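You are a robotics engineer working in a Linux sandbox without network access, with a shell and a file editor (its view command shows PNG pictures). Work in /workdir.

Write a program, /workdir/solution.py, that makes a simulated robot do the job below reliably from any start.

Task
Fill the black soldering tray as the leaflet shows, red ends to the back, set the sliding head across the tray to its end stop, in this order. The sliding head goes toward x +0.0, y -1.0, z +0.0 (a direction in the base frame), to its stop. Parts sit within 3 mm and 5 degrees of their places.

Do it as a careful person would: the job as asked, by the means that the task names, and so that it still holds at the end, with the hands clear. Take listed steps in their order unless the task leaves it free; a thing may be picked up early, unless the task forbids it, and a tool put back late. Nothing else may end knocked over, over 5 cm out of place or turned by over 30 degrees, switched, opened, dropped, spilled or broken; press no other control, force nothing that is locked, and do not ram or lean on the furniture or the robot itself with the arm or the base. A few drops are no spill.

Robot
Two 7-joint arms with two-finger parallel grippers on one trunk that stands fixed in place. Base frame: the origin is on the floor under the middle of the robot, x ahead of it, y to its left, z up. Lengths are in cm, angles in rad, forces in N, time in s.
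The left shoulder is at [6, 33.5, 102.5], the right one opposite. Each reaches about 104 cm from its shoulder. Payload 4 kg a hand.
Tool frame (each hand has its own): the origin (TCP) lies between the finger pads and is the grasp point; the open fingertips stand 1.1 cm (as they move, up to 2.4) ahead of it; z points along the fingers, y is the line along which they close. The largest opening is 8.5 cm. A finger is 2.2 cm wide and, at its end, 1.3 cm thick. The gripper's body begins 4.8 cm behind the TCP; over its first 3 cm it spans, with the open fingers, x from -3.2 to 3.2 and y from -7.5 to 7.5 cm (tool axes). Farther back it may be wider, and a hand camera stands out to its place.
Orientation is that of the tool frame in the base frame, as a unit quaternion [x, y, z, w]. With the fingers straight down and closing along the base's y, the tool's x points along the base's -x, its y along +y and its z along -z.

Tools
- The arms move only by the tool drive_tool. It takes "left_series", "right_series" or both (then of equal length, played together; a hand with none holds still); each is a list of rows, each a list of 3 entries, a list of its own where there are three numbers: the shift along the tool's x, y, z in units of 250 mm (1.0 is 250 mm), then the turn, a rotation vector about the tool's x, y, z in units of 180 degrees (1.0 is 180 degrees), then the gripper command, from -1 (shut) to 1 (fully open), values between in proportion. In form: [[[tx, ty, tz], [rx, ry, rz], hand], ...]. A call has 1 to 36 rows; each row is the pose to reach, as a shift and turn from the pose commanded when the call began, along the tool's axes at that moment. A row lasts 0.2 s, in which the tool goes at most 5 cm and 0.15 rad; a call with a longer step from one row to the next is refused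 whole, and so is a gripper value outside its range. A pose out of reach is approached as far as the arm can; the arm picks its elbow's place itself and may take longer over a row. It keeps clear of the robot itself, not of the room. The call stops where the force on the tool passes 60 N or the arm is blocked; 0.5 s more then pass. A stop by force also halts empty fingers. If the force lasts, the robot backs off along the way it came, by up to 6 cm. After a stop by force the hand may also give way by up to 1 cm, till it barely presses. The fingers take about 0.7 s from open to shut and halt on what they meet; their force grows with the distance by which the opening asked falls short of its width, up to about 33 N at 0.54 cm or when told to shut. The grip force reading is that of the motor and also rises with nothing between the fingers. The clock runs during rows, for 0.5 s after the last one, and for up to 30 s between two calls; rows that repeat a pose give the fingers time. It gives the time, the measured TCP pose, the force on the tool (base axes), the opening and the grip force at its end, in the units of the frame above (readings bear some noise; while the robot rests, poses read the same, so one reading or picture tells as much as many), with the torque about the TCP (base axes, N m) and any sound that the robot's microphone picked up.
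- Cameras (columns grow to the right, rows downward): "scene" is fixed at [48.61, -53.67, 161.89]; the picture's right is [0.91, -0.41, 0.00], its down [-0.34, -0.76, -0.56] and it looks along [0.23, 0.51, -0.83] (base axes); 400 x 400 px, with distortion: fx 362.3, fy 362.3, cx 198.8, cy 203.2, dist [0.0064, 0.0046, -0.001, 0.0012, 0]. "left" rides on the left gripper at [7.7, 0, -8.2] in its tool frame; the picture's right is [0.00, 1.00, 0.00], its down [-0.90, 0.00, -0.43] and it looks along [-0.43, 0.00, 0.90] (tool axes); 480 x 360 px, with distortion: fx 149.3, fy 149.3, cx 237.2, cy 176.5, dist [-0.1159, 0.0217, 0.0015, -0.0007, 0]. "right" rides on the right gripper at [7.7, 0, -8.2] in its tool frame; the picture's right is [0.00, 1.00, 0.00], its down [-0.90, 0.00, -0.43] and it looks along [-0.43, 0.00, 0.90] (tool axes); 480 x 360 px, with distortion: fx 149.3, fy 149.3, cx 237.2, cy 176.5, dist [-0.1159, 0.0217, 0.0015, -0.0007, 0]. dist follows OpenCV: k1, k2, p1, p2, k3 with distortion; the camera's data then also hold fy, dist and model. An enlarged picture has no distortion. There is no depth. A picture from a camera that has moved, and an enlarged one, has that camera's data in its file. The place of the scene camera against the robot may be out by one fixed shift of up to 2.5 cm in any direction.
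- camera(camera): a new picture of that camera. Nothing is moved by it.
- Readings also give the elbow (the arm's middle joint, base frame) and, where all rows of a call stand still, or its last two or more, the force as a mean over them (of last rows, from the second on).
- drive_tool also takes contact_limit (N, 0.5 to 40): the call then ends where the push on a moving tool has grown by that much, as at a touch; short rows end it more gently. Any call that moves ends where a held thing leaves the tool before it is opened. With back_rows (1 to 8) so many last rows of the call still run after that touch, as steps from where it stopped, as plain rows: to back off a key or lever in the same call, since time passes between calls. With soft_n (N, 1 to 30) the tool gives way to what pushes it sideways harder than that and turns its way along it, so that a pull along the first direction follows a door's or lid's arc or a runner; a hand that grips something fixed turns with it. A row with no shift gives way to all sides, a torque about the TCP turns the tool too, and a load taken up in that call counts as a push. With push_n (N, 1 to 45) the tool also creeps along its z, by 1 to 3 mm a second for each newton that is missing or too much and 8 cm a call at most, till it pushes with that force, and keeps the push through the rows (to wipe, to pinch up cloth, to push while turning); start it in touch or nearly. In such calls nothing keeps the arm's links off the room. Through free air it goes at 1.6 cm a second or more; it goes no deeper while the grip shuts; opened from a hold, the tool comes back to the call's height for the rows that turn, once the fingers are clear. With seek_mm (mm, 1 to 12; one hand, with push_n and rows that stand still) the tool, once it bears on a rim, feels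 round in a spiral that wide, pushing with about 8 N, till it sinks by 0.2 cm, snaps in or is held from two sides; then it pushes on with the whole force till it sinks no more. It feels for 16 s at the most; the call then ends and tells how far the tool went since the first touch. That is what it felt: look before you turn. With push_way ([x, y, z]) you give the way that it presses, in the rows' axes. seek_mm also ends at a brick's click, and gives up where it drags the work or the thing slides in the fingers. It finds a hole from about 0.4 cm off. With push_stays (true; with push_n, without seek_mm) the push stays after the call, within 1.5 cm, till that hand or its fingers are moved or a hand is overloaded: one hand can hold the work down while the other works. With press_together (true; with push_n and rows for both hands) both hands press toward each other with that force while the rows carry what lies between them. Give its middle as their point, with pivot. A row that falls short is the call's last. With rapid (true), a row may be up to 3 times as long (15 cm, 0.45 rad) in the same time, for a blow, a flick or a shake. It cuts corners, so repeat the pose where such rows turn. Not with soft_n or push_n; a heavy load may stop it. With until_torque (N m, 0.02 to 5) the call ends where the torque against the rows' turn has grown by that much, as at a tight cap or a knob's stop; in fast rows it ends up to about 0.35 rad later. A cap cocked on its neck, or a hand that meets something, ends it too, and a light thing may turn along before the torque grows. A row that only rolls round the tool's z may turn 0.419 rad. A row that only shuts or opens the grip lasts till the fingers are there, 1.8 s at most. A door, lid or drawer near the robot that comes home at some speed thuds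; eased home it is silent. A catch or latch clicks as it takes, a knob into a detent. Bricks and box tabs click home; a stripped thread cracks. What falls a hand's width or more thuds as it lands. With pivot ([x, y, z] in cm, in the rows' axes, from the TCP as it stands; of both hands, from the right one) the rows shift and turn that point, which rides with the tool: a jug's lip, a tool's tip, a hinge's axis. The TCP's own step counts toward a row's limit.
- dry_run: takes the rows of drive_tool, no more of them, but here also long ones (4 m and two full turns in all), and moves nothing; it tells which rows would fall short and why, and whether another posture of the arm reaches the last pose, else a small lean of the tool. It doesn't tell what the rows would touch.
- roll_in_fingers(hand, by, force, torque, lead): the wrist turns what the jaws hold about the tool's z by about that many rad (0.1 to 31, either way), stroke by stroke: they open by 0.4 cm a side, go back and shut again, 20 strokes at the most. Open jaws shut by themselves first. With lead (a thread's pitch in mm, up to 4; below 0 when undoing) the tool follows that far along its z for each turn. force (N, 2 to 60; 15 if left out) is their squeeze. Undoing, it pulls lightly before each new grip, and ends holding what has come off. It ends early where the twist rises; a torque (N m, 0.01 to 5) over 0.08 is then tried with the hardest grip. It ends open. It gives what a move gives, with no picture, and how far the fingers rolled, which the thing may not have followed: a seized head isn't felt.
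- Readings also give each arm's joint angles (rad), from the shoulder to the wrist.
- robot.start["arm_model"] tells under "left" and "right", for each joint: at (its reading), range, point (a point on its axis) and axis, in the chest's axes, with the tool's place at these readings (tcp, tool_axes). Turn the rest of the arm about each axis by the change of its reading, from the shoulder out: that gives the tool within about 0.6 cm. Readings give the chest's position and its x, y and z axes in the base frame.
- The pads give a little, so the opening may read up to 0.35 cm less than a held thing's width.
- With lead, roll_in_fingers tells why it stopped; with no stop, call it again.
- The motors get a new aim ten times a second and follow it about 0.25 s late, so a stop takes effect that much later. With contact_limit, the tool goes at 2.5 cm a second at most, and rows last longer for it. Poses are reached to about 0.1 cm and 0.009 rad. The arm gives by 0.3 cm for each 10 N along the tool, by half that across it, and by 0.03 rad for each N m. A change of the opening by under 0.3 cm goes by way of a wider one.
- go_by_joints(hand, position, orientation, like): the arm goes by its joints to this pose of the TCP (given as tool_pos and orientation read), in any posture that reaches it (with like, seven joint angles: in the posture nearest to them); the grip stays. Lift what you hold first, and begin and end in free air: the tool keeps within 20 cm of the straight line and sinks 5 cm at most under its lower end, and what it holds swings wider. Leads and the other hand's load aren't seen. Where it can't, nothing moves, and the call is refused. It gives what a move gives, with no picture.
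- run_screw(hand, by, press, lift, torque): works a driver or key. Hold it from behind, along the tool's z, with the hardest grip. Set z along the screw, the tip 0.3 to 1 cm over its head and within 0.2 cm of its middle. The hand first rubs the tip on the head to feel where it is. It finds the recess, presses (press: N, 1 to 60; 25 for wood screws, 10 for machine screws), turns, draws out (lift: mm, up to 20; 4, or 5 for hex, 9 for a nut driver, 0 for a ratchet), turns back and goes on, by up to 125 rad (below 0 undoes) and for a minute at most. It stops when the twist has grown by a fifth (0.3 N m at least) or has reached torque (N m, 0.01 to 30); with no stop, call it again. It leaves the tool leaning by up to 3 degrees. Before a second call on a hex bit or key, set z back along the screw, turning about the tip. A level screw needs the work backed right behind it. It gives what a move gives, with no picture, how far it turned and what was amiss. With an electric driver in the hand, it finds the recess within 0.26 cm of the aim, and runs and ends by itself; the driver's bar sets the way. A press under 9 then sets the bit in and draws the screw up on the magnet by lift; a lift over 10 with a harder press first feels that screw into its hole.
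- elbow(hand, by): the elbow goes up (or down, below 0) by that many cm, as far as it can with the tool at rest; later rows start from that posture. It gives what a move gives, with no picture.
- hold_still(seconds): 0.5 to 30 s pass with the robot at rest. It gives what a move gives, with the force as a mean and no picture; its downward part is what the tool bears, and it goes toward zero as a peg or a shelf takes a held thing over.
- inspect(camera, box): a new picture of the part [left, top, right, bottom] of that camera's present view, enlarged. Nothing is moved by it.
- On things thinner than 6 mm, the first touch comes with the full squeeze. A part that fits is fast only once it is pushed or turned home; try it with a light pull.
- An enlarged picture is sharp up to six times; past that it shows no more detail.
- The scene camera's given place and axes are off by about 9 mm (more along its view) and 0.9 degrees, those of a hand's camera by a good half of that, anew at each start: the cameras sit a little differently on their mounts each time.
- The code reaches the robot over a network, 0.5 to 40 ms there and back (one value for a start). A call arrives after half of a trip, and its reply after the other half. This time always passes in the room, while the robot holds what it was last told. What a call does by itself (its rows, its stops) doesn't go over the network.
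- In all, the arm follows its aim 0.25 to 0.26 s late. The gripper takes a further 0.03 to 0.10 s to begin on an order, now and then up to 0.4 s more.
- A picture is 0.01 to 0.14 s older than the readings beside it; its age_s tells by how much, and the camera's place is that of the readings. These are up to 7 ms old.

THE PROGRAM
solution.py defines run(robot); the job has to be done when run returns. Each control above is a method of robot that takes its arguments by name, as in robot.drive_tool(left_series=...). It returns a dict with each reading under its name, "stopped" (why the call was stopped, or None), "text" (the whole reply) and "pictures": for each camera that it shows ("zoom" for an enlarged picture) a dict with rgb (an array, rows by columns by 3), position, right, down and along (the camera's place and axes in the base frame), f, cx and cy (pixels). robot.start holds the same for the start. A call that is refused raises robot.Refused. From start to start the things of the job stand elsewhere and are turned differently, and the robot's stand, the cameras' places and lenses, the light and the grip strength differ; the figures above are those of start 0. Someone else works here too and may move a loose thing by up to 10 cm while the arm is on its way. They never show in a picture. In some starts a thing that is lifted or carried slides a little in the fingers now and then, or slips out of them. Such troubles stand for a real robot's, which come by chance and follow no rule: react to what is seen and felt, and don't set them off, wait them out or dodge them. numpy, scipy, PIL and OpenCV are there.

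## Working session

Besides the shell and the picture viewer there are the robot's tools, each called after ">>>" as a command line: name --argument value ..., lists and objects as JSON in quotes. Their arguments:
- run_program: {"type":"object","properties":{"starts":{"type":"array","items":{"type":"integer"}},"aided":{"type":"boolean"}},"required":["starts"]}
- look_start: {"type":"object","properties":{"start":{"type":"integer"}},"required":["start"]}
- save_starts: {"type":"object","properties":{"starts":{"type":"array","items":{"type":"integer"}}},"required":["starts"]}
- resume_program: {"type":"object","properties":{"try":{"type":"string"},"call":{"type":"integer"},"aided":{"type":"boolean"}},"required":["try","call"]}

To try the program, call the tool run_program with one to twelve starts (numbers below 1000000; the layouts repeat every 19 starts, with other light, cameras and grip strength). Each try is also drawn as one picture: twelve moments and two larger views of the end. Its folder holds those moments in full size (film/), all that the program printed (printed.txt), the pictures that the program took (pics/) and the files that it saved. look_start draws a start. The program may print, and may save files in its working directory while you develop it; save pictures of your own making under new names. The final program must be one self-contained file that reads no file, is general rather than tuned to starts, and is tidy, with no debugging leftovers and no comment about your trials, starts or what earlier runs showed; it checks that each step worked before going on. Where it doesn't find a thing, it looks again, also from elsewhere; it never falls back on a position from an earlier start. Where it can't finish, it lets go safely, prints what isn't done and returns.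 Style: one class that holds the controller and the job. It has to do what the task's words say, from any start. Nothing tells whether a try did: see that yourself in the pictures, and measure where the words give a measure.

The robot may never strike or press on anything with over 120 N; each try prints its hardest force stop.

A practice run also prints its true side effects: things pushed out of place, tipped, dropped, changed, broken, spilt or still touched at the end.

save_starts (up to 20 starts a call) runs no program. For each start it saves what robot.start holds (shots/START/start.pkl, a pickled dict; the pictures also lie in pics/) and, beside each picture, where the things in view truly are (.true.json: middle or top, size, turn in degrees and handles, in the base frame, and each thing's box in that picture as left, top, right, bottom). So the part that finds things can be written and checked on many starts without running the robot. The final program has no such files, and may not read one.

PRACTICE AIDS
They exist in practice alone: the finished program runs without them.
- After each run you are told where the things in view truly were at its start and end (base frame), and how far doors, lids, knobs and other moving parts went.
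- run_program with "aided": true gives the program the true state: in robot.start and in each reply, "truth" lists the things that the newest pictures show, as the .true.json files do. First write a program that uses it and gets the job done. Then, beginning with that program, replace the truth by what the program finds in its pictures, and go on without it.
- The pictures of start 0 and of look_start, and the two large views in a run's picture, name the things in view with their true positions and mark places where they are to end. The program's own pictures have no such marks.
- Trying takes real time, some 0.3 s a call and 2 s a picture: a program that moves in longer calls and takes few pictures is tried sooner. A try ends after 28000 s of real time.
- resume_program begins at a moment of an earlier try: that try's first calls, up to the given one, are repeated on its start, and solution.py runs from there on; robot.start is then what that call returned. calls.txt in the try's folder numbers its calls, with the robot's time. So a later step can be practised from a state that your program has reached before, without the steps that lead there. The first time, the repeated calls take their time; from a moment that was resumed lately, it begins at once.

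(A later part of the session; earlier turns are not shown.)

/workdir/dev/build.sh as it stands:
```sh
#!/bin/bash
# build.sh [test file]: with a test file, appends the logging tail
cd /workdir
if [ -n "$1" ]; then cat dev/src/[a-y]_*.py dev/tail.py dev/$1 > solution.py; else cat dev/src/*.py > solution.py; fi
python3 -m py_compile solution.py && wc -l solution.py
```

```bash
cd /workdir/dev; sed -n 1,260p src/e_job.py
```

```text
    # ------------------------------------------------------------ finding loose parts

    def on_tray(self, pose):
        """A pose's position in the tray's frame."""
        return carry(inv(self.tray), pose[:3, 3])

    def known(self, model):
        return [part for part in self.loose if part.model is model]

    def forget(self, parts):
        self.loose = [part for part in self.loose if all(part is not other for other in parts)]

    def notice(self, view, model):
        """Take a closer look at each patch in a view that may be an unknown part of some kind."""
        height = self.tray[2, 3] + BENCH + 1.3
        marks = [carry(self.tray, (7.15, y, -.36)) for y in COLUMNS if model is PANEL]
        for place, yaw in patches(view, model.patch, height):
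            poses = [part.pose for part in self.known(model)]
            poses += [self.tray @ slot.pose for slot in self.slots if slot.filled and slot.model is model]
            spots = [pixels(view, point) for point in marks + [carry(pose, model.patch.centre) for pose in poses]]
            if any(norm(on_level(view, spot, height)[0] - place) < .8 for spot in spots):
                continue
            pose, quality = identify(self.look(place, 3 + model.bounds[1] + .8 * model.patch.centre[0]), model, place, yaw)
            x, y, z = self.on_tray(pose)
            self.note("identify", model.name, quality, twist(pose))
            if quality > .65 and x < 32 and abs(y) < 52 and BENCH - .5 < z < 6 and all(distance(pose, other) > 1 for other in poses):
                self.loose.append(Record(model=model, pose=self.grounded(view, model, pose), examined=False))

    def grounded(self, view, model, pose):
        """A pose set upright and moved along the line of sight onto the bench, if the part seems to stand there."""
        level = self.tray[2, 3] + BENCH - model.bounds[4]
        place = on_level(view, pixels(view, pose[:3, 3]), level)[0]
        upright = flat(.25 * pose[:3, 3] + .75 * place, heading(pose))
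        apart = gap(carry(inv(self.tray) @ upright, skin(model.bounds, 1)), self.ground[1:]) > -.1
        standing = model is not PANEL and apart and pose[2, 2] > .99 and abs(pose[2, 3] - level) < 1
        return upright if standing else pose

    def examine(self, part):
        """Settle from several slanting views how a tumbled link lies; one view often leaves that open."""
        point, views = part.pose[:3, 3], []
        self.forget([part])
        self.use("left" if self.on_tray(part.pose)[1] > -5 else "right")
        self.asked[self.hand] = FULL_OPENING
        for yaw in (0, -50, -100, 50, -150):
            pose = next(self.viewpoints(point, 17, (-5, 10, 25, 45), (yaw,)), None)
            if pose is not None and len(views) < 3:
                self.travel(pose)
                views.append(self.look(point, 4))
        pose, quality = reconcile(views, part.model, point)
        self.note("EXAMINE", quality, len(views), pose[:3, 3], "tilt", np.degrees(np.arccos(pose[2, 2])))
        if quality > .62:
            self.loose.append(Record(model=part.model, pose=pose, examined=True))

    def examine_all(self):
        for part in self.known(LINK):
            if is_tumbled(part) and not part.examined:
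                self.examine(part)

    def missing(self, model):
        """How many parts of one kind are neither in their slots nor known to lie elsewhere."""
        return sum(slot.model is model and not slot.filled for slot in self.slots) - len(self.known(model))

    def survey(self, model, variant):
        """Look over the bench, from the likeliest place on, until all parts of one kind are accounted for."""
        away = 28 + .42 * model.bounds[1]
        for spot in sorted(self.SPOTS, key=lambda spot: norm(spot - self.on_tray(self.sought)[:2])):
            if self.missing(model) <= 0:
                return
            self.use("left" if spot[1] > 0 else "right")
            point = carry(self.tray, (*spot, BENCH))
            poses = list(islice(self.viewpoints(point, away), 2 * variant + 1))
            if poses:
                self.asked[self.hand] = FULL_OPENING
                self.travel(poses[-1])
                self.notice(self.look(point, away - 12.5), model)
                self.examine_all()

    def map_rack(self):
        """Note where the rack stands, from the panels that lie on it."""
        places = [self.on_tray(part.pose) for part in self.known(PANEL)]
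        self.ground = np.vstack([GROUND, *(RACK + np.repeat((x, y, -.85), 2) for x, y, z in places if x < -10 and z > -1.4)])

    # ------------------------------------------------------------ choosing a part and a grasp

    def wrist_turn(self, hand, start, goal):
        return np.degrees(abs(attitude(hand, goal) - attitude(hand, start))[2])

    def placing(self, hand, start, slot, hold, width, margin=1.0, swings=(0,)):
        """The nearest pose, in the tray's frame, in which a part that is held in some way can be set into a slot."""
        targets = [slot.pose @ flat(yaw=turn) for turn in slot.model.turns]
        targets.sort(key=lambda target: self.wrist_turn(hand, start, self.tray @ target @ inv(hold)))
        for target in [target @ frame(turn=swing * hold[1, :3]) for target, swing in product(targets, swings)]:
            tool = self.tray @ target @ inv(hold)
            if (tool[2, 2] < -.55 and tool[2, 0] > -.4 and reaches(hand, shifted(tool, self.ABOVE))
                    and self.room(tool, MACHINE, width) > margin and self.room(tool, TRAY.boxes, width) > .08
                    and self.room(tool, GROUND, width) > -.15):
                return target
        return None

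    def carrying(self, hand, tool, slot, grasp):
        """What it costs to bring a part from a grasp into a slot, with a fresh grasp on the way if need be."""
        hold = pinched(inv(grasp.tool))
        target = self.placing(hand, tool, slot, hold, grasp.width, 2.5)
        if target is None:
            _, tilt, fall = set_down(frame(), slot.model, hold, grasp.width)
            return 4 + tilt / 10 + 4 * (tilt > 42) + 2 * fall
        return self.wrist_turn(hand, tool, self.tray @ target @ inv(hold)) / 150

    def leeway(self, tool, opening, part):
        """How far the open hand stays from everything but the part that it is after."""
        points = carry(tool, gripper_skin(opening))
        others = [(other.pose, other.model.boxes) for other in self.loose if other is not part]
        others += [(self.tray @ slot.pose, slot.model.boxes) for slot in self.slots if slot.filled]
        others = [other for other in others if distance(other[0], tool) < 7 + other[1].max()]
        return min(gap(carry(inv(pose), points), boxes) for pose, boxes in [(self.tray, FIXTURES), *others])

    def way_out(self, hand, tool, grasp, part):
        """The roomiest straight way from a grasp up into the open, and the room along it."""
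        back, aside = -tool[:3, 2], np.array([0, SIDE[hand], 0])
        ways = [4.2 * unit(way) for way in (part.pose[:3, :3] @ grasp.up, back, back + (.4, 0, 0), back + .4 * aside)]
        rooms = [min(.9, *(self.leeway(shifted(tool, way * share), grasp.opening, part) for share in (.15, .3, .5, .75, 1)))
                 if way[2] > 2 and reaches(hand, shifted(tool, way)) else -9 for way in ways]
        return ways[np.argmax(rooms)], max(rooms)

    def plan(self, slot, parts, hands=HANDS):
        """The best part for a slot, and the hand and grasp with which to take it."""
        best = Record(cost=45, part=None)
        for (part, ways), hand in product([(part, ways_to_take(part)) for part in parts], hands):
            middle = self.on_tray(part.pose)
            base = (norm(middle - slot.pose[:3, 3]) / 25 + .5 * (hand != self.hand)
                    + max(0, -SIDE[hand] * middle[1]) / 10 + max(0, -SIDE[hand] * slot.pose[1, 3]) / 10)
            for grasp in ways:
                cost, tool = base + grasp.cost, part.pose @ grasp.tool
                if cost > best.cost:
                    break
                if (not reaches(hand, tool) or tool[2, 2] > -.55
                        or self.room(tool, self.ground, grasp.width or grasp.opening) < -.12):
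                    continue
                room = self.leeway(tool, grasp.opening, part)
                cost += sum(4 for other in self.failed if distance(tool, other) < 1 and angle(tool, other) < 12)
                cost += 3 * max(0, -tool[2, 0] - .2)
                if cost + crowding(room) < best.cost and grasp.width:
                    cost += self.carrying(hand, tool, slot, grasp)
                if cost + crowding(room) < best.cost:
                    way, room_out = self.way_out(hand, tool, grasp, part)
                    cost += crowding(min(room, room_out))
                    if cost < best.cost:
                        best = Record(cost=cost, part=part, hand=hand, grasp=grasp, way=way, room=min(room, room_out))
        return best if best.part else None

    # ------------------------------------------------------------ picking up

    def best_seen(self, model, pose):
        """Where to look for a part under the hand; of a bar, the end on the camera's side has to be in view."""
        along = pose[:3, 0] * (self.here()[:3, 0] @ pose[:3, 0])
        return pose[:3, 3] + 6 * along * (model is BAR)

    def sight(self, part):
        """A part's pose as seen from close by, or None if it is no longer there."""
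        model = part.model
        view = self.look(self.best_seen(model, part.pose), 3.5 + .8 * model.bounds[1])
        guesses = [part.pose @ flat(yaw=turn) for turn in np.arange(-2, 3) * 5 / model.bounds[1]]
        tilt = .02 if part.pose[2, 2] > .995 else .1
        pose, quality = locate(view, model, guesses, 1.0, (.5, .5, .3, tilt, tilt, .2))
        self.note("sight", quality, twist(inv(part.pose) @ pose))
        if quality < (.5 if part.examined else .78):
            part.examined = False
            for place, yaw in patches(view, model.patch, part.pose[2, 3]):
                if norm(place - carry(part.pose, model.patch.centre)) < 1.2:
                    pose, quality = max((pose, quality), identify(view, model, place, yaw), key=lambda find: find[1])
                    self.note("resight", quality, twist(inv(part.pose) @ pose))
        return self.grounded(view, model, pose) if quality > .5 else None

    def grip(self, part, grasp):
        """Shut the fingers on a part; it counts as held if it has the right width."""
        self.set_opening(0)
        self.forget([part])
        if abs(self.opening() - grasp.width + .05) < .3:
            self.held = Record(model=part.model, width=grasp.width, hold=pinched(inv(self.here()) @ part.pose))
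            self.vacated.append(part)
        else:
            self.set_opening(grasp.opening)

    def sweep_out(self, part, grasp):
        """Close the fingers most of the way, at an even height over the bench, so that one of them pushes a link along."""
        start = self.here()
        for opening in (7.6, 6.4, 4.8, 2.4):
            self.drive([start @ frame((0, 0, fingertip(FULL_OPENING) - fingertip(opening)))])
            self.set_opening(opening)
        self.set_opening(3.2)
        part.pose, part.examined = part.pose @ frame(grasp.sweep), False

    def pick(self, plan):
        """Take a part up, unless it turns out to lie elsewhere than thought, or has to be swept out first."""
        part, grasp = plan.part, plan.grasp
        self.note("PLAN", plan.hand, part.model.name, part.pose[:3, 3], "cost", plan.cost, "room", plan.room, "att", np.degrees(attitude(plan.hand, part.pose @ grasp.tool)).round(), grasp.width, grasp.opening, plan.way)
        self.use(plan.hand)
        self.set_opening(grasp.opening if grasp.width else 2)
        self.failed.append(part.pose @ grasp.tool)
        self.sought = part.pose
        self.travel(shifted(part.pose @ grasp.tool, plan.way))
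        self.set_opening(grasp.opening)
        pose = self.sight(part)
        if pose is None:
            self.forget([part])
            raise Mishap(f"a {part.model.name} is not where it was")
        tool = pose @ grasp.tool
        moved, part.pose = distance(pose, part.pose) > .7 or angle(pose, part.pose) > 12, pose
        room = self.leeway(tool, grasp.opening, part)
        self.note("room now", room, "stretch", stretch(self.hand, tool))
        if moved or room < min(plan.room, .5) - .15 or stretch(self.hand, tool) > REACH + .25:
            part.examined = part.examined and not moved
            self.failed.pop()
            return
        legs = [(shifted(tool, .85 * plan.way), .4), (shifted(tool, .45 * plan.way), .4), (tool, .18)]
        left = self.feel(legs, 4) if room > .6 else self.feel(legs, 7, soft=3)
        self.note("approach left", left)
        down = left < 1.3 * grasp.bite
        if down and grasp.width:
            self.grip(part, grasp)
        elif down:
            self.sweep_out(part, grasp)
        self.feel([(shifted(self.here(), plan.way * (1 - left / norm(plan.way))), .5)], 12, soft=30 if room > .6 else 5)
        if self.held or down and not grasp.width:
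            self.failed.pop()
        else:
            raise Mishap(f"a {part.model.name} could not be gripped")

    # ------------------------------------------------------------ setting down

    def look_at_slot(self, slot, pose):
        """A view of a part at or over its slot, and the tray's pose as that view shows it."""
        model = slot.model
        view = self.look(self.best_seen(model, pose) + (0, 0, -1), 4 + (.7 if model is BAR else .55) * model.bounds[1])
        screens = [(pose, model.bounds[None])]
        screens += [(self.tray @ other.pose, other.model.bounds[None]) for other in self.slots if other.filled]
        tray, quality = locate(view, TRAY, [self.tray], .4, (.3, .3, .2, .0005, .0005, .02), screens)
        self.note("local tray", quality, twist(inv(self.tray) @ tray))
        return view, tray if quality > .5 else self.tray

    def check_hold(self, view):
        """Measure how the part sits in the fingers; tells whether it could be made out."""
        model, hold = self.held.model, self.held.hold
        edges, ways = model.gripped or model, [unit(np.cross(view.tool[:3, 1], (0, 0, 1)))]
        across, reach = abs(hold[1, :3]) > .7, min(1.3, .2 * model.bounds[1])
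        spread = np.r_[np.where(across, .1, (reach, reach, reach / 4)), np.where(across, .03, .01)]
        pose, quality = locate(view, edges, [view.tool @ hold], reach, spread, ways=ways)
        self.note("hold", quality, twist(inv(view.tool @ hold) @ pose), twist(inv(view.tool) @ pose)[:3])
        if quality < .82:
            slips = [shifted(view.tool @ hold @ frame(turn=tilt * hold[1, :3]), (0, 0, -drop))
                     for drop, tilt in product(np.arange(-1, 7) * .17, np.arange(-4, 5) * model.swing)]
            slid, fitting = locate(view, edges, slips, reach, spread * (1, 1, 2, 2, 2, 1), ways=ways)
            self.note("wide hold", fitting, twist(inv(view.tool @ hold) @ slid))
            if fitting > max(.65, quality + .15):
                pose, quality = slid, fitting
        if quality > .55:
            self.held.hold = inv(view.tool) @ pose
        return quality > .55

    def let_go(self):
```

```bash
cd /workdir/dev; sed -n 261,490p src/e_job.py; cat src/z_run.py tail.py t_full.py t_chaos.py
```

```text
        """Open the fingers wider than any of the part, and draw them off it."""
        span = np.ptp(carry(self.held.hold, skin(self.held.model.bounds, np.inf))[:, 1])
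        self.held = None
        self.set_opening(span + .45)
        self.feel([(shifted(self.here(), (0, 0, 3.8)), .5)], 12)

    def line_up(self, slot):
        """Bring the held part over its slot; gives the tool pose that will seat it, or None if there is none."""
        tray, looked_from = self.tray, None
        swings = (0, .05, -.05, .1, -.1) if slot.model is LINK else (0,)
        for _ in range(5):
            target = self.placing(self.hand, self.here(), slot, self.held.hold, self.held.width, swings=swings)
            if target is None:
                break
            tool = tray @ target @ inv(self.held.hold)
            hover = shifted(tool, self.HOVER)
            if looked_from is not None and distance(looked_from, hover) < .7 and angle(looked_from, hover) < 3:
                return tool
            if distance(self.here(), hover) > 1.5 or angle(self.here(), hover) > 10:
                self.travel(shifted(tool, self.ABOVE))
            self.feel([(hover, .5)], 4)
            view, tray = self.look_at_slot(slot, self.here() @ self.held.hold)
            if not self.check_hold(view):
                break
            looked_from = view.tool
        return None

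    def insert(self, slot):
        """Lower the held part into its slot, wobbling it if it catches; tells whether it went in."""
        aside = self.tray[:3, 0] * .2 * np.sign(slot.pose[0, 3]) * (slot.model is PANEL)
        for wobble in (.1 * (slot.model is BAR), .1, .15, .1):
            tool = self.line_up(slot)
            if tool is None:
                break
            legs = [(shifted(tool, aside + (0, 0, 2.3)), .4)]
            if slot.model is PANEL:
                legs += [(shifted(tool, aside + (0, 0, .9)), .25), (shifted(tool, (0, 0, .65)), .15)]
            left = self.feel(legs + [(shifted(tool, (0, 0, -.12)), .06 if wobble else .11)], 8 if wobble else 5, wobble)
            self.note("INSERT", slot.model.name, "wobble", wobble, "left", left)
            if left < .35:
                self.let_go()
                return True
            self.feel([(shifted(self.here(), (0, 0, 3.5 - left)), .5)], 12)
        return False

    def suits_for_leaving(self, tool):
        """Whether the held part can be left at a tool pose, and taken well from there even if it falls over."""
        pose = tool @ self.held.hold
        corners, top = carry(pose, skin(self.held.model.bounds, 1)), pose[:3, 2]
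        again = leaning(pose[:3, 3] + (0, 0, 2), np.degrees(np.arctan2(-top[1], -top[0])), 45)
        tools = [tool, again] if top[2] < .75 else [tool]
        return (all(reaches(self.hand, shifted(tool, self.ABOVE)) for tool in tools)
                and all(self.leeway(tool, round(self.held.width + 1.5, 1), None) > 1 for tool in tools)
                and self.room(tool, self.ground, self.held.width) > -.15
                and gap(carry(inv(self.tray), corners), np.vstack([MACHINE, NEIGHBOURS, GROUND[1]])) > 1
                and all(gap(carry(inv(part.pose), corners), part.model.boxes) > 2 for part in self.loose))

    def put_aside(self):
        """Set the held part down on a free place, as nearly upright as the hand can, to take it afresh."""
        model, hand, hold = self.held.model, self.hand, self.held.hold
        places = [part.pose @ flat(yaw=yaw) for part in self.vacated for yaw in (0, 180)
                  if part.model is model is not LINK and part.pose[2, 2] > .998 and self.on_tray(part.pose)[0] < 10]
        places += [self.tray @ flat((x, SIDE[hand] * y, BENCH - model.bounds[4]), yaw)
                   for x, y, yaw in product((5, -1, -6), (34, 38), range(0, 360, 30))]
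        tools = [set_down(place, model, hold, self.held.width)[0] for place in places]
        tools.sort(key=lambda tool: distance(tool, self.here()) + self.wrist_turn(hand, self.here(), tool) / 8)
        tool = next(filter(self.suits_for_leaving, tools), None)
        if tool is None:
            raise Mishap("there is no free place on the bench")
        self.note("ASIDE", (tool @ hold)[:3, 3], "tilt", np.degrees(np.arccos((tool @ hold)[2, 2])), "att", np.degrees(attitude(hand, tool)).round())
        self.travel(shifted(tool, self.ABOVE))
        self.feel([(shifted(tool, (0, 0, 1.5)), .4), (shifted(tool, (0, 0, -.8)), .12)], 3)
        self.sought = self.here() @ hold
        self.failed.append(self.here())
        self.let_go()

    def looks_seated(self, slot):
        """Whether the hand's camera shows a part lying true in a slot."""
        view, tray = self.look_at_slot(slot, self.tray @ slot.pose)
        edges = slot.model.seated or slot.model
        pose, quality = locate(view, edges, [tray @ slot.pose], .4, (.3, .3, .1, .03, .03, .1))
        off, corners = inv(tray @ slot.pose) @ pose, skin(slot.model.bounds, np.inf)
        worst = norm(carry(off, corners) - corners, axis=1).max()
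        self.note("SEATED", slot.model.name, quality, worst, twist(off))
        return quality > .55 and worst < (.6 if slot.model is BAR else .33) and abs(twist(off)[5]) < np.radians(4)

    def is_seated(self, slot):
        """Check a slot from where the hand is and, in doubt, from better places."""
        if self.looks_seated(slot):
            return True
        self.asked[self.hand] = FULL_OPENING
        for pose in islice(self.viewpoints((self.tray @ slot.pose)[:3, 3], 17 + slot.model.bounds[1]), 0, 4, 3):
            self.travel(pose)
            if self.looks_seated(slot):
                return True
        return False

    def fetch(self, slot):
        """Look for parts that suit a slot, as far as need be, and take one up; strays on the tray come first."""
        model = slot.model
        self.examine_all()
        if not self.known(model) or self.missing(model) > 0 and self.searches < 2:
            self.survey(model, self.searches % 3)
            self.searches += self.missing(model) > 0
        if self.ground is GROUND:
            self.map_rack()
        strays = [part for part in self.known(model) if norm(self.on_tray(part.pose)[:2] / (10.5, 18), np.inf) < 1]
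        inside = [part for part in strays if distance(part.pose, self.tray @ slot.pose) < .6]
        if inside and self.is_seated(slot):
            slot.filled = True
            self.forget(inside)
            return
        plan = self.plan(slot, strays) or self.plan(slot, self.known(model))
        if plan is None:
            self.forget(self.known(model))
            self.searches += 1
        else:
            self.pick(plan)

    def fill(self, slot):
        """Get a part into a slot, starting over after any mishap."""
        self.sought, self.searches = self.tray @ flat((*slot.model.usual, 0)), 0
        for _ in range(20):
            try:
                if not self.held:
                    self.fetch(slot)
                if self.held and self.insert(slot):
                    self.sought = self.here()
                    slot.filled = self.is_seated(slot)
                elif self.held:
                    self.put_aside()
            except Mishap as mishap:
                self.note("MISHAP", mishap)
                self.sought = self.here()
                self.withdraw()
            if slot.filled:
                return
        raise Mishap(f"a {slot.model.name} would not go into its place")

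    def fill_all(self, model):
        """Fill the slots for one kind of part, and look them over once more before they get covered."""
        slots = [slot for slot in self.slots if slot.model is model]
        for _ in range(3):
            for slot in slots:
                if not slot.filled:
                    self.fill(slot)
            self.asked[self.hand] = FULL_OPENING
            self.travel(next(self.viewpoints(self.tray[:3, 3], 24)))
            for slot in slots:
                slot.filled = self.is_seated(slot)
            if all(slot.filled for slot in slots):
                return
        raise Mishap(f"a {model.name} does not stay in its place")

    # ------------------------------------------------------------ the head

    def handle_grip(self, along):
        return self.tray @ leaning((0, along, 17.2), -30, 30)

    def find_head(self, likely):
        """How far along the rail the head stands, going by its yellow spool; the likeliest place is tried first."""
        for along in [likely, *range(HEAD_START, HEAD_STOP - 1, -8)]:
            self.move(shifted(self.handle_grip(along), (-3, 0, 7)))
            view = self.look(carry(self.tray, (10, along, 11)), 12)
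            spots = np.argwhere(coloured(view, (58, 90), 70))[:, ::-1]
            points = carry(inv(self.tray), on_level(view, spots, self.tray[2, 3] + 12.5))
            places = points[(abs(points[:, 0] - 10.2) < 3) & (abs(points[:, 1] - along) < 9), 1]
            if len(places) > 100:
                low, high = np.percentile(places, (3, 97))
                self.note("HEAD", len(places), low, high)
                if 2.3 < high - low < 5:
                    return (low + high) / 2
        raise Mishap("the head is not to be found")

    def slide_head(self):
        """Take the head by its handle and ease it along the rail to its stop."""
        self.use("left")
        self.asked[self.hand] = FULL_OPENING
        self.travel(shifted(self.handle_grip(HEAD_START), (-3, 0, 7)))
        along = self.find_head(HEAD_START)
        for _ in range(4):
            self.move(shifted(self.handle_grip(along), (-3, 0, 7)))
            if self.feel([(self.handle_grip(along), .5)], 6) < .5:
                self.set_opening(0)
            felt_stop = False
            if 2.4 < self.opening() < 4.5:
                self.feel([(self.handle_grip(min(along, HEAD_STOP + 1)), .5)], 25, soft=10)
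                felt_stop = self.feel([(self.handle_grip(HEAD_STOP - 1.2), .1)], 10, soft=10) > .3
            self.set_opening(FULL_OPENING)
            self.move(shifted(self.here(), (-3, 0, 7)))
            along = self.find_head(self.on_tray(self.here())[1])
            if felt_stop and along < HEAD_STOP + .6:
                self.move(self.home_pose())
                return
        raise Mishap("the head did not get to its stop")

    # ------------------------------------------------------------ the whole job

    def give_up(self):
        """Set down whatever is held, and take the hand away."""
        for step in (self.withdraw, lambda: self.held and self.put_aside(), lambda: self.travel(self.home_pose())):
            try:
                step()
            except Mishap as mishap:
                print(f"While clearing up, {mishap}.")

    def run(self):
        try:
            for self.hand in HANDS:
                self.untwist()
            for hand in HANDS[::-1]:
                self.use(hand)
                self.calibrate()
            for model in (PANEL, LINK, BAR):
                self.fill_all(model)
            self.slide_head()
            print("Done: the tray is filled and the head stands at its stop.")
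        except Mishap as mishap:
            missing = [slot.model.name for slot in self.slots if not slot.filled]
            print(f"Not done: {mishap}. Parts not in place: {', '.join(missing) or 'none'}. The head is not at its stop.")
            if self.tray is not None:
                self.give_up()


def run(robot):
    TrayJob(robot).run()

import pickle as _pickle
_log=open('log.txt','w',buffering=1)
def log(*a): print(*a,file=_log)
np.set_printoptions(suppress=True,precision=3,linewidth=190)
class Spy:
    def __init__(s,robot):
        s.robot=robot; s.start=robot.start; s.Refused=robot.Refused; s.n=0; s.truth=None; s.t=0
    def __getattr__(s,name):
        f=getattr(s.robot,name)
        def g(**k):
            try: r=f(**k)
            except s.Refused as e:
                log('REFUSED',name,e); raise
            s.n+=1; s.last=r; s.t=r.get('time',s.t)
            if r.get('truth') is not None: s.truth=r['truth']
            if name not in('inspect','camera'):
                h='left' if 'left_series' in k or k.get('hand')=='left' else 'right'
                o={a:b for a,b in k.items() if 'series' not in a and a not in('hand','position','orientation','like')}
                if h+'_tool_pos' in r:
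                    log(f"  [{s.n}] t={r['time']:.1f} {name[:5]} {h[0]} n={len(k.get(h+'_series',[]))} p={r[h+'_tool_pos']} F={r[h+'_ft_force']} w={r[h+'_gripper_width']} g={r[h+'_grasp_force']} q={np.round(r[h+'_joint angles'],1).tolist()} {o or ''} {(r['stopped'] or '')[:100]}")
                t=r['text']
                extra=[l for l in t.split('\n') if not any(l.startswith(p) for p in ('time','left_','right_','chest','left joints allow','right joints allow','stops so far'))]
                if extra and any(x.strip() for x in extra) and 'changed by as much' not in t: log('     TEXT',' | '.join(extra)[:400])
            return r
        return g
class Dev(TrayJob):
    k=0
    def note(s,*a): log('#',*[round(float(x),3) if isinstance(x,(float,np.floating)) else x for x in a])
    def look(s,point,radius):
        v=super().look(point,radius); s.k+=1; v.k=s.k; hand=s.hand
        pic=s.robot.last['pictures']['zoom']
        import sys
        who=sys._getframe(1).f_code.co_name; who2=sys._getframe(2).f_code.co_name
        _pickle.dump(dict(pic=pic,tool=v.tool,mount=s.mount[hand],opening=s.opening(),hand=hand,tray=s.tray,truth=s.robot.truth,who=who,who2=who2,point=point,filled=[x.filled for x in s.slots],hold=None if not s.held else (s.held.model.name,s.held.hold)),open(f'v{s.k:03d}.pkl','wb'))
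        log(f'  [{s.robot.n}] look {s.k} {who} {hand} {np.round(point,1)} r={radius:.1f}')
        if s.robot.truth and who in('sight','look_at_slot','put_aside'):
            near=[t for t in s.robot.truth if 'yaw' in t and any(n in t['name'] for n in('solar','link','bar'))]
            if near:
                t=min(near,key=lambda t:norm(np.array(t['centre'])-point)); log('   truth',t['name'][-5:],t['centre'],t['yaw'],t['tilt'])
        return v
    def fill(s,slot):
        pass
        s.save(); log('# FILL',s.slots.index(slot) if 0 else [x is slot for x in s.slots].index(True),slot.model.name,'call',s.robot.n,'t',s.robot.t)
        return super().fill(slot)
    def save(s):
        d={k:getattr(s,k) for k in('mount','tool','averaged','asked','hand','tray','ground','failed')}
        d['filled']=[x.filled for x in s.slots]
        for k in('loose','vacated'): d[k]=[(p.model.name,p.pose) for p in getattr(s,k)]
        d['lens']={h:{k:(v if k!='rgb' else v[:,:,:1]*0) for k,v in s.lens[h].items()} for h in HANDS}
        _pickle.dump(d,open(f'state{s.robot.n}.pkl','wb'))
    @classmethod
    def resume(cls,robot,f):
        d=_pickle.load(open(f,'rb')); n=int(f.split('state')[-1][:-4])
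        spy=Spy(robot); spy.n=n; spy.start=dict(robot.start,pictures=d['lens']); s=cls(spy)
        M=dict(panel=PANEL,link=LINK,bar=BAR)
        for k in('mount','tool','averaged','asked','hand','tray','ground','failed'): setattr(s,k,d[k])
        for k in('loose','vacated'): setattr(s,k,[Record(model=M[a],pose=b,examined=False) for a,b in d[k]])
        for x,y in zip(s.slots,d['filled']): x.filled=y
        return s
def run(robot):
    Dev(Spy(robot)).run()
class Chaos(Dev):
    P=dict(panel=.7,link=.8,bar=.9)
    def fill(s,slot):
        if not hasattr(s,'rng'): s.rng=np.random.default_rng(int(abs(s.robot.start['left_tool_pos'][0]*1000+s.robot.start['left_tool_pos'][1]*77777))); s.seen=set()
        s.armed=id(slot) not in s.seen and s.rng.random()<s.P[slot.model.name]; s.seen.add(id(slot))
        return super().fill(slot)
    def command(s,control,**k):
        key=f'{s.hand}_series'
        if getattr(s,'armed',0) and s.held and control=='drive_tool' and len(k[key])>3 and (len(k)==1 and s.rng.random()<.85 or k.get('contact_limit')==4):
            rows=k[key]; n=len(rows); i=int(s.rng.integers(1,n)); g=2*(s.held.width+1.2)/8.5-1
            rows=rows[:i]+[[*rows[min(i+m,n-1)][:2],g] for m in range(2)]; rows=rows[:36]
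            s.armed=False; log('# CHAOS drop',s.held.model.name,i,n)
            super().command(control,**{key:rows})
            super().command(control,**{key:[[[0,0,0],[0,0,0],g]]*2})
            return super().command(control,**{key:[[[0,0,0],[0,0,0],-1]]})
        return super().command(control,**k)
def run(robot):
    j=Chaos(Spy(robot))
    j.run()
```

```bash
cd /workdir; dev/build.sh t_full.py
```

```text
1419 solution.py
```

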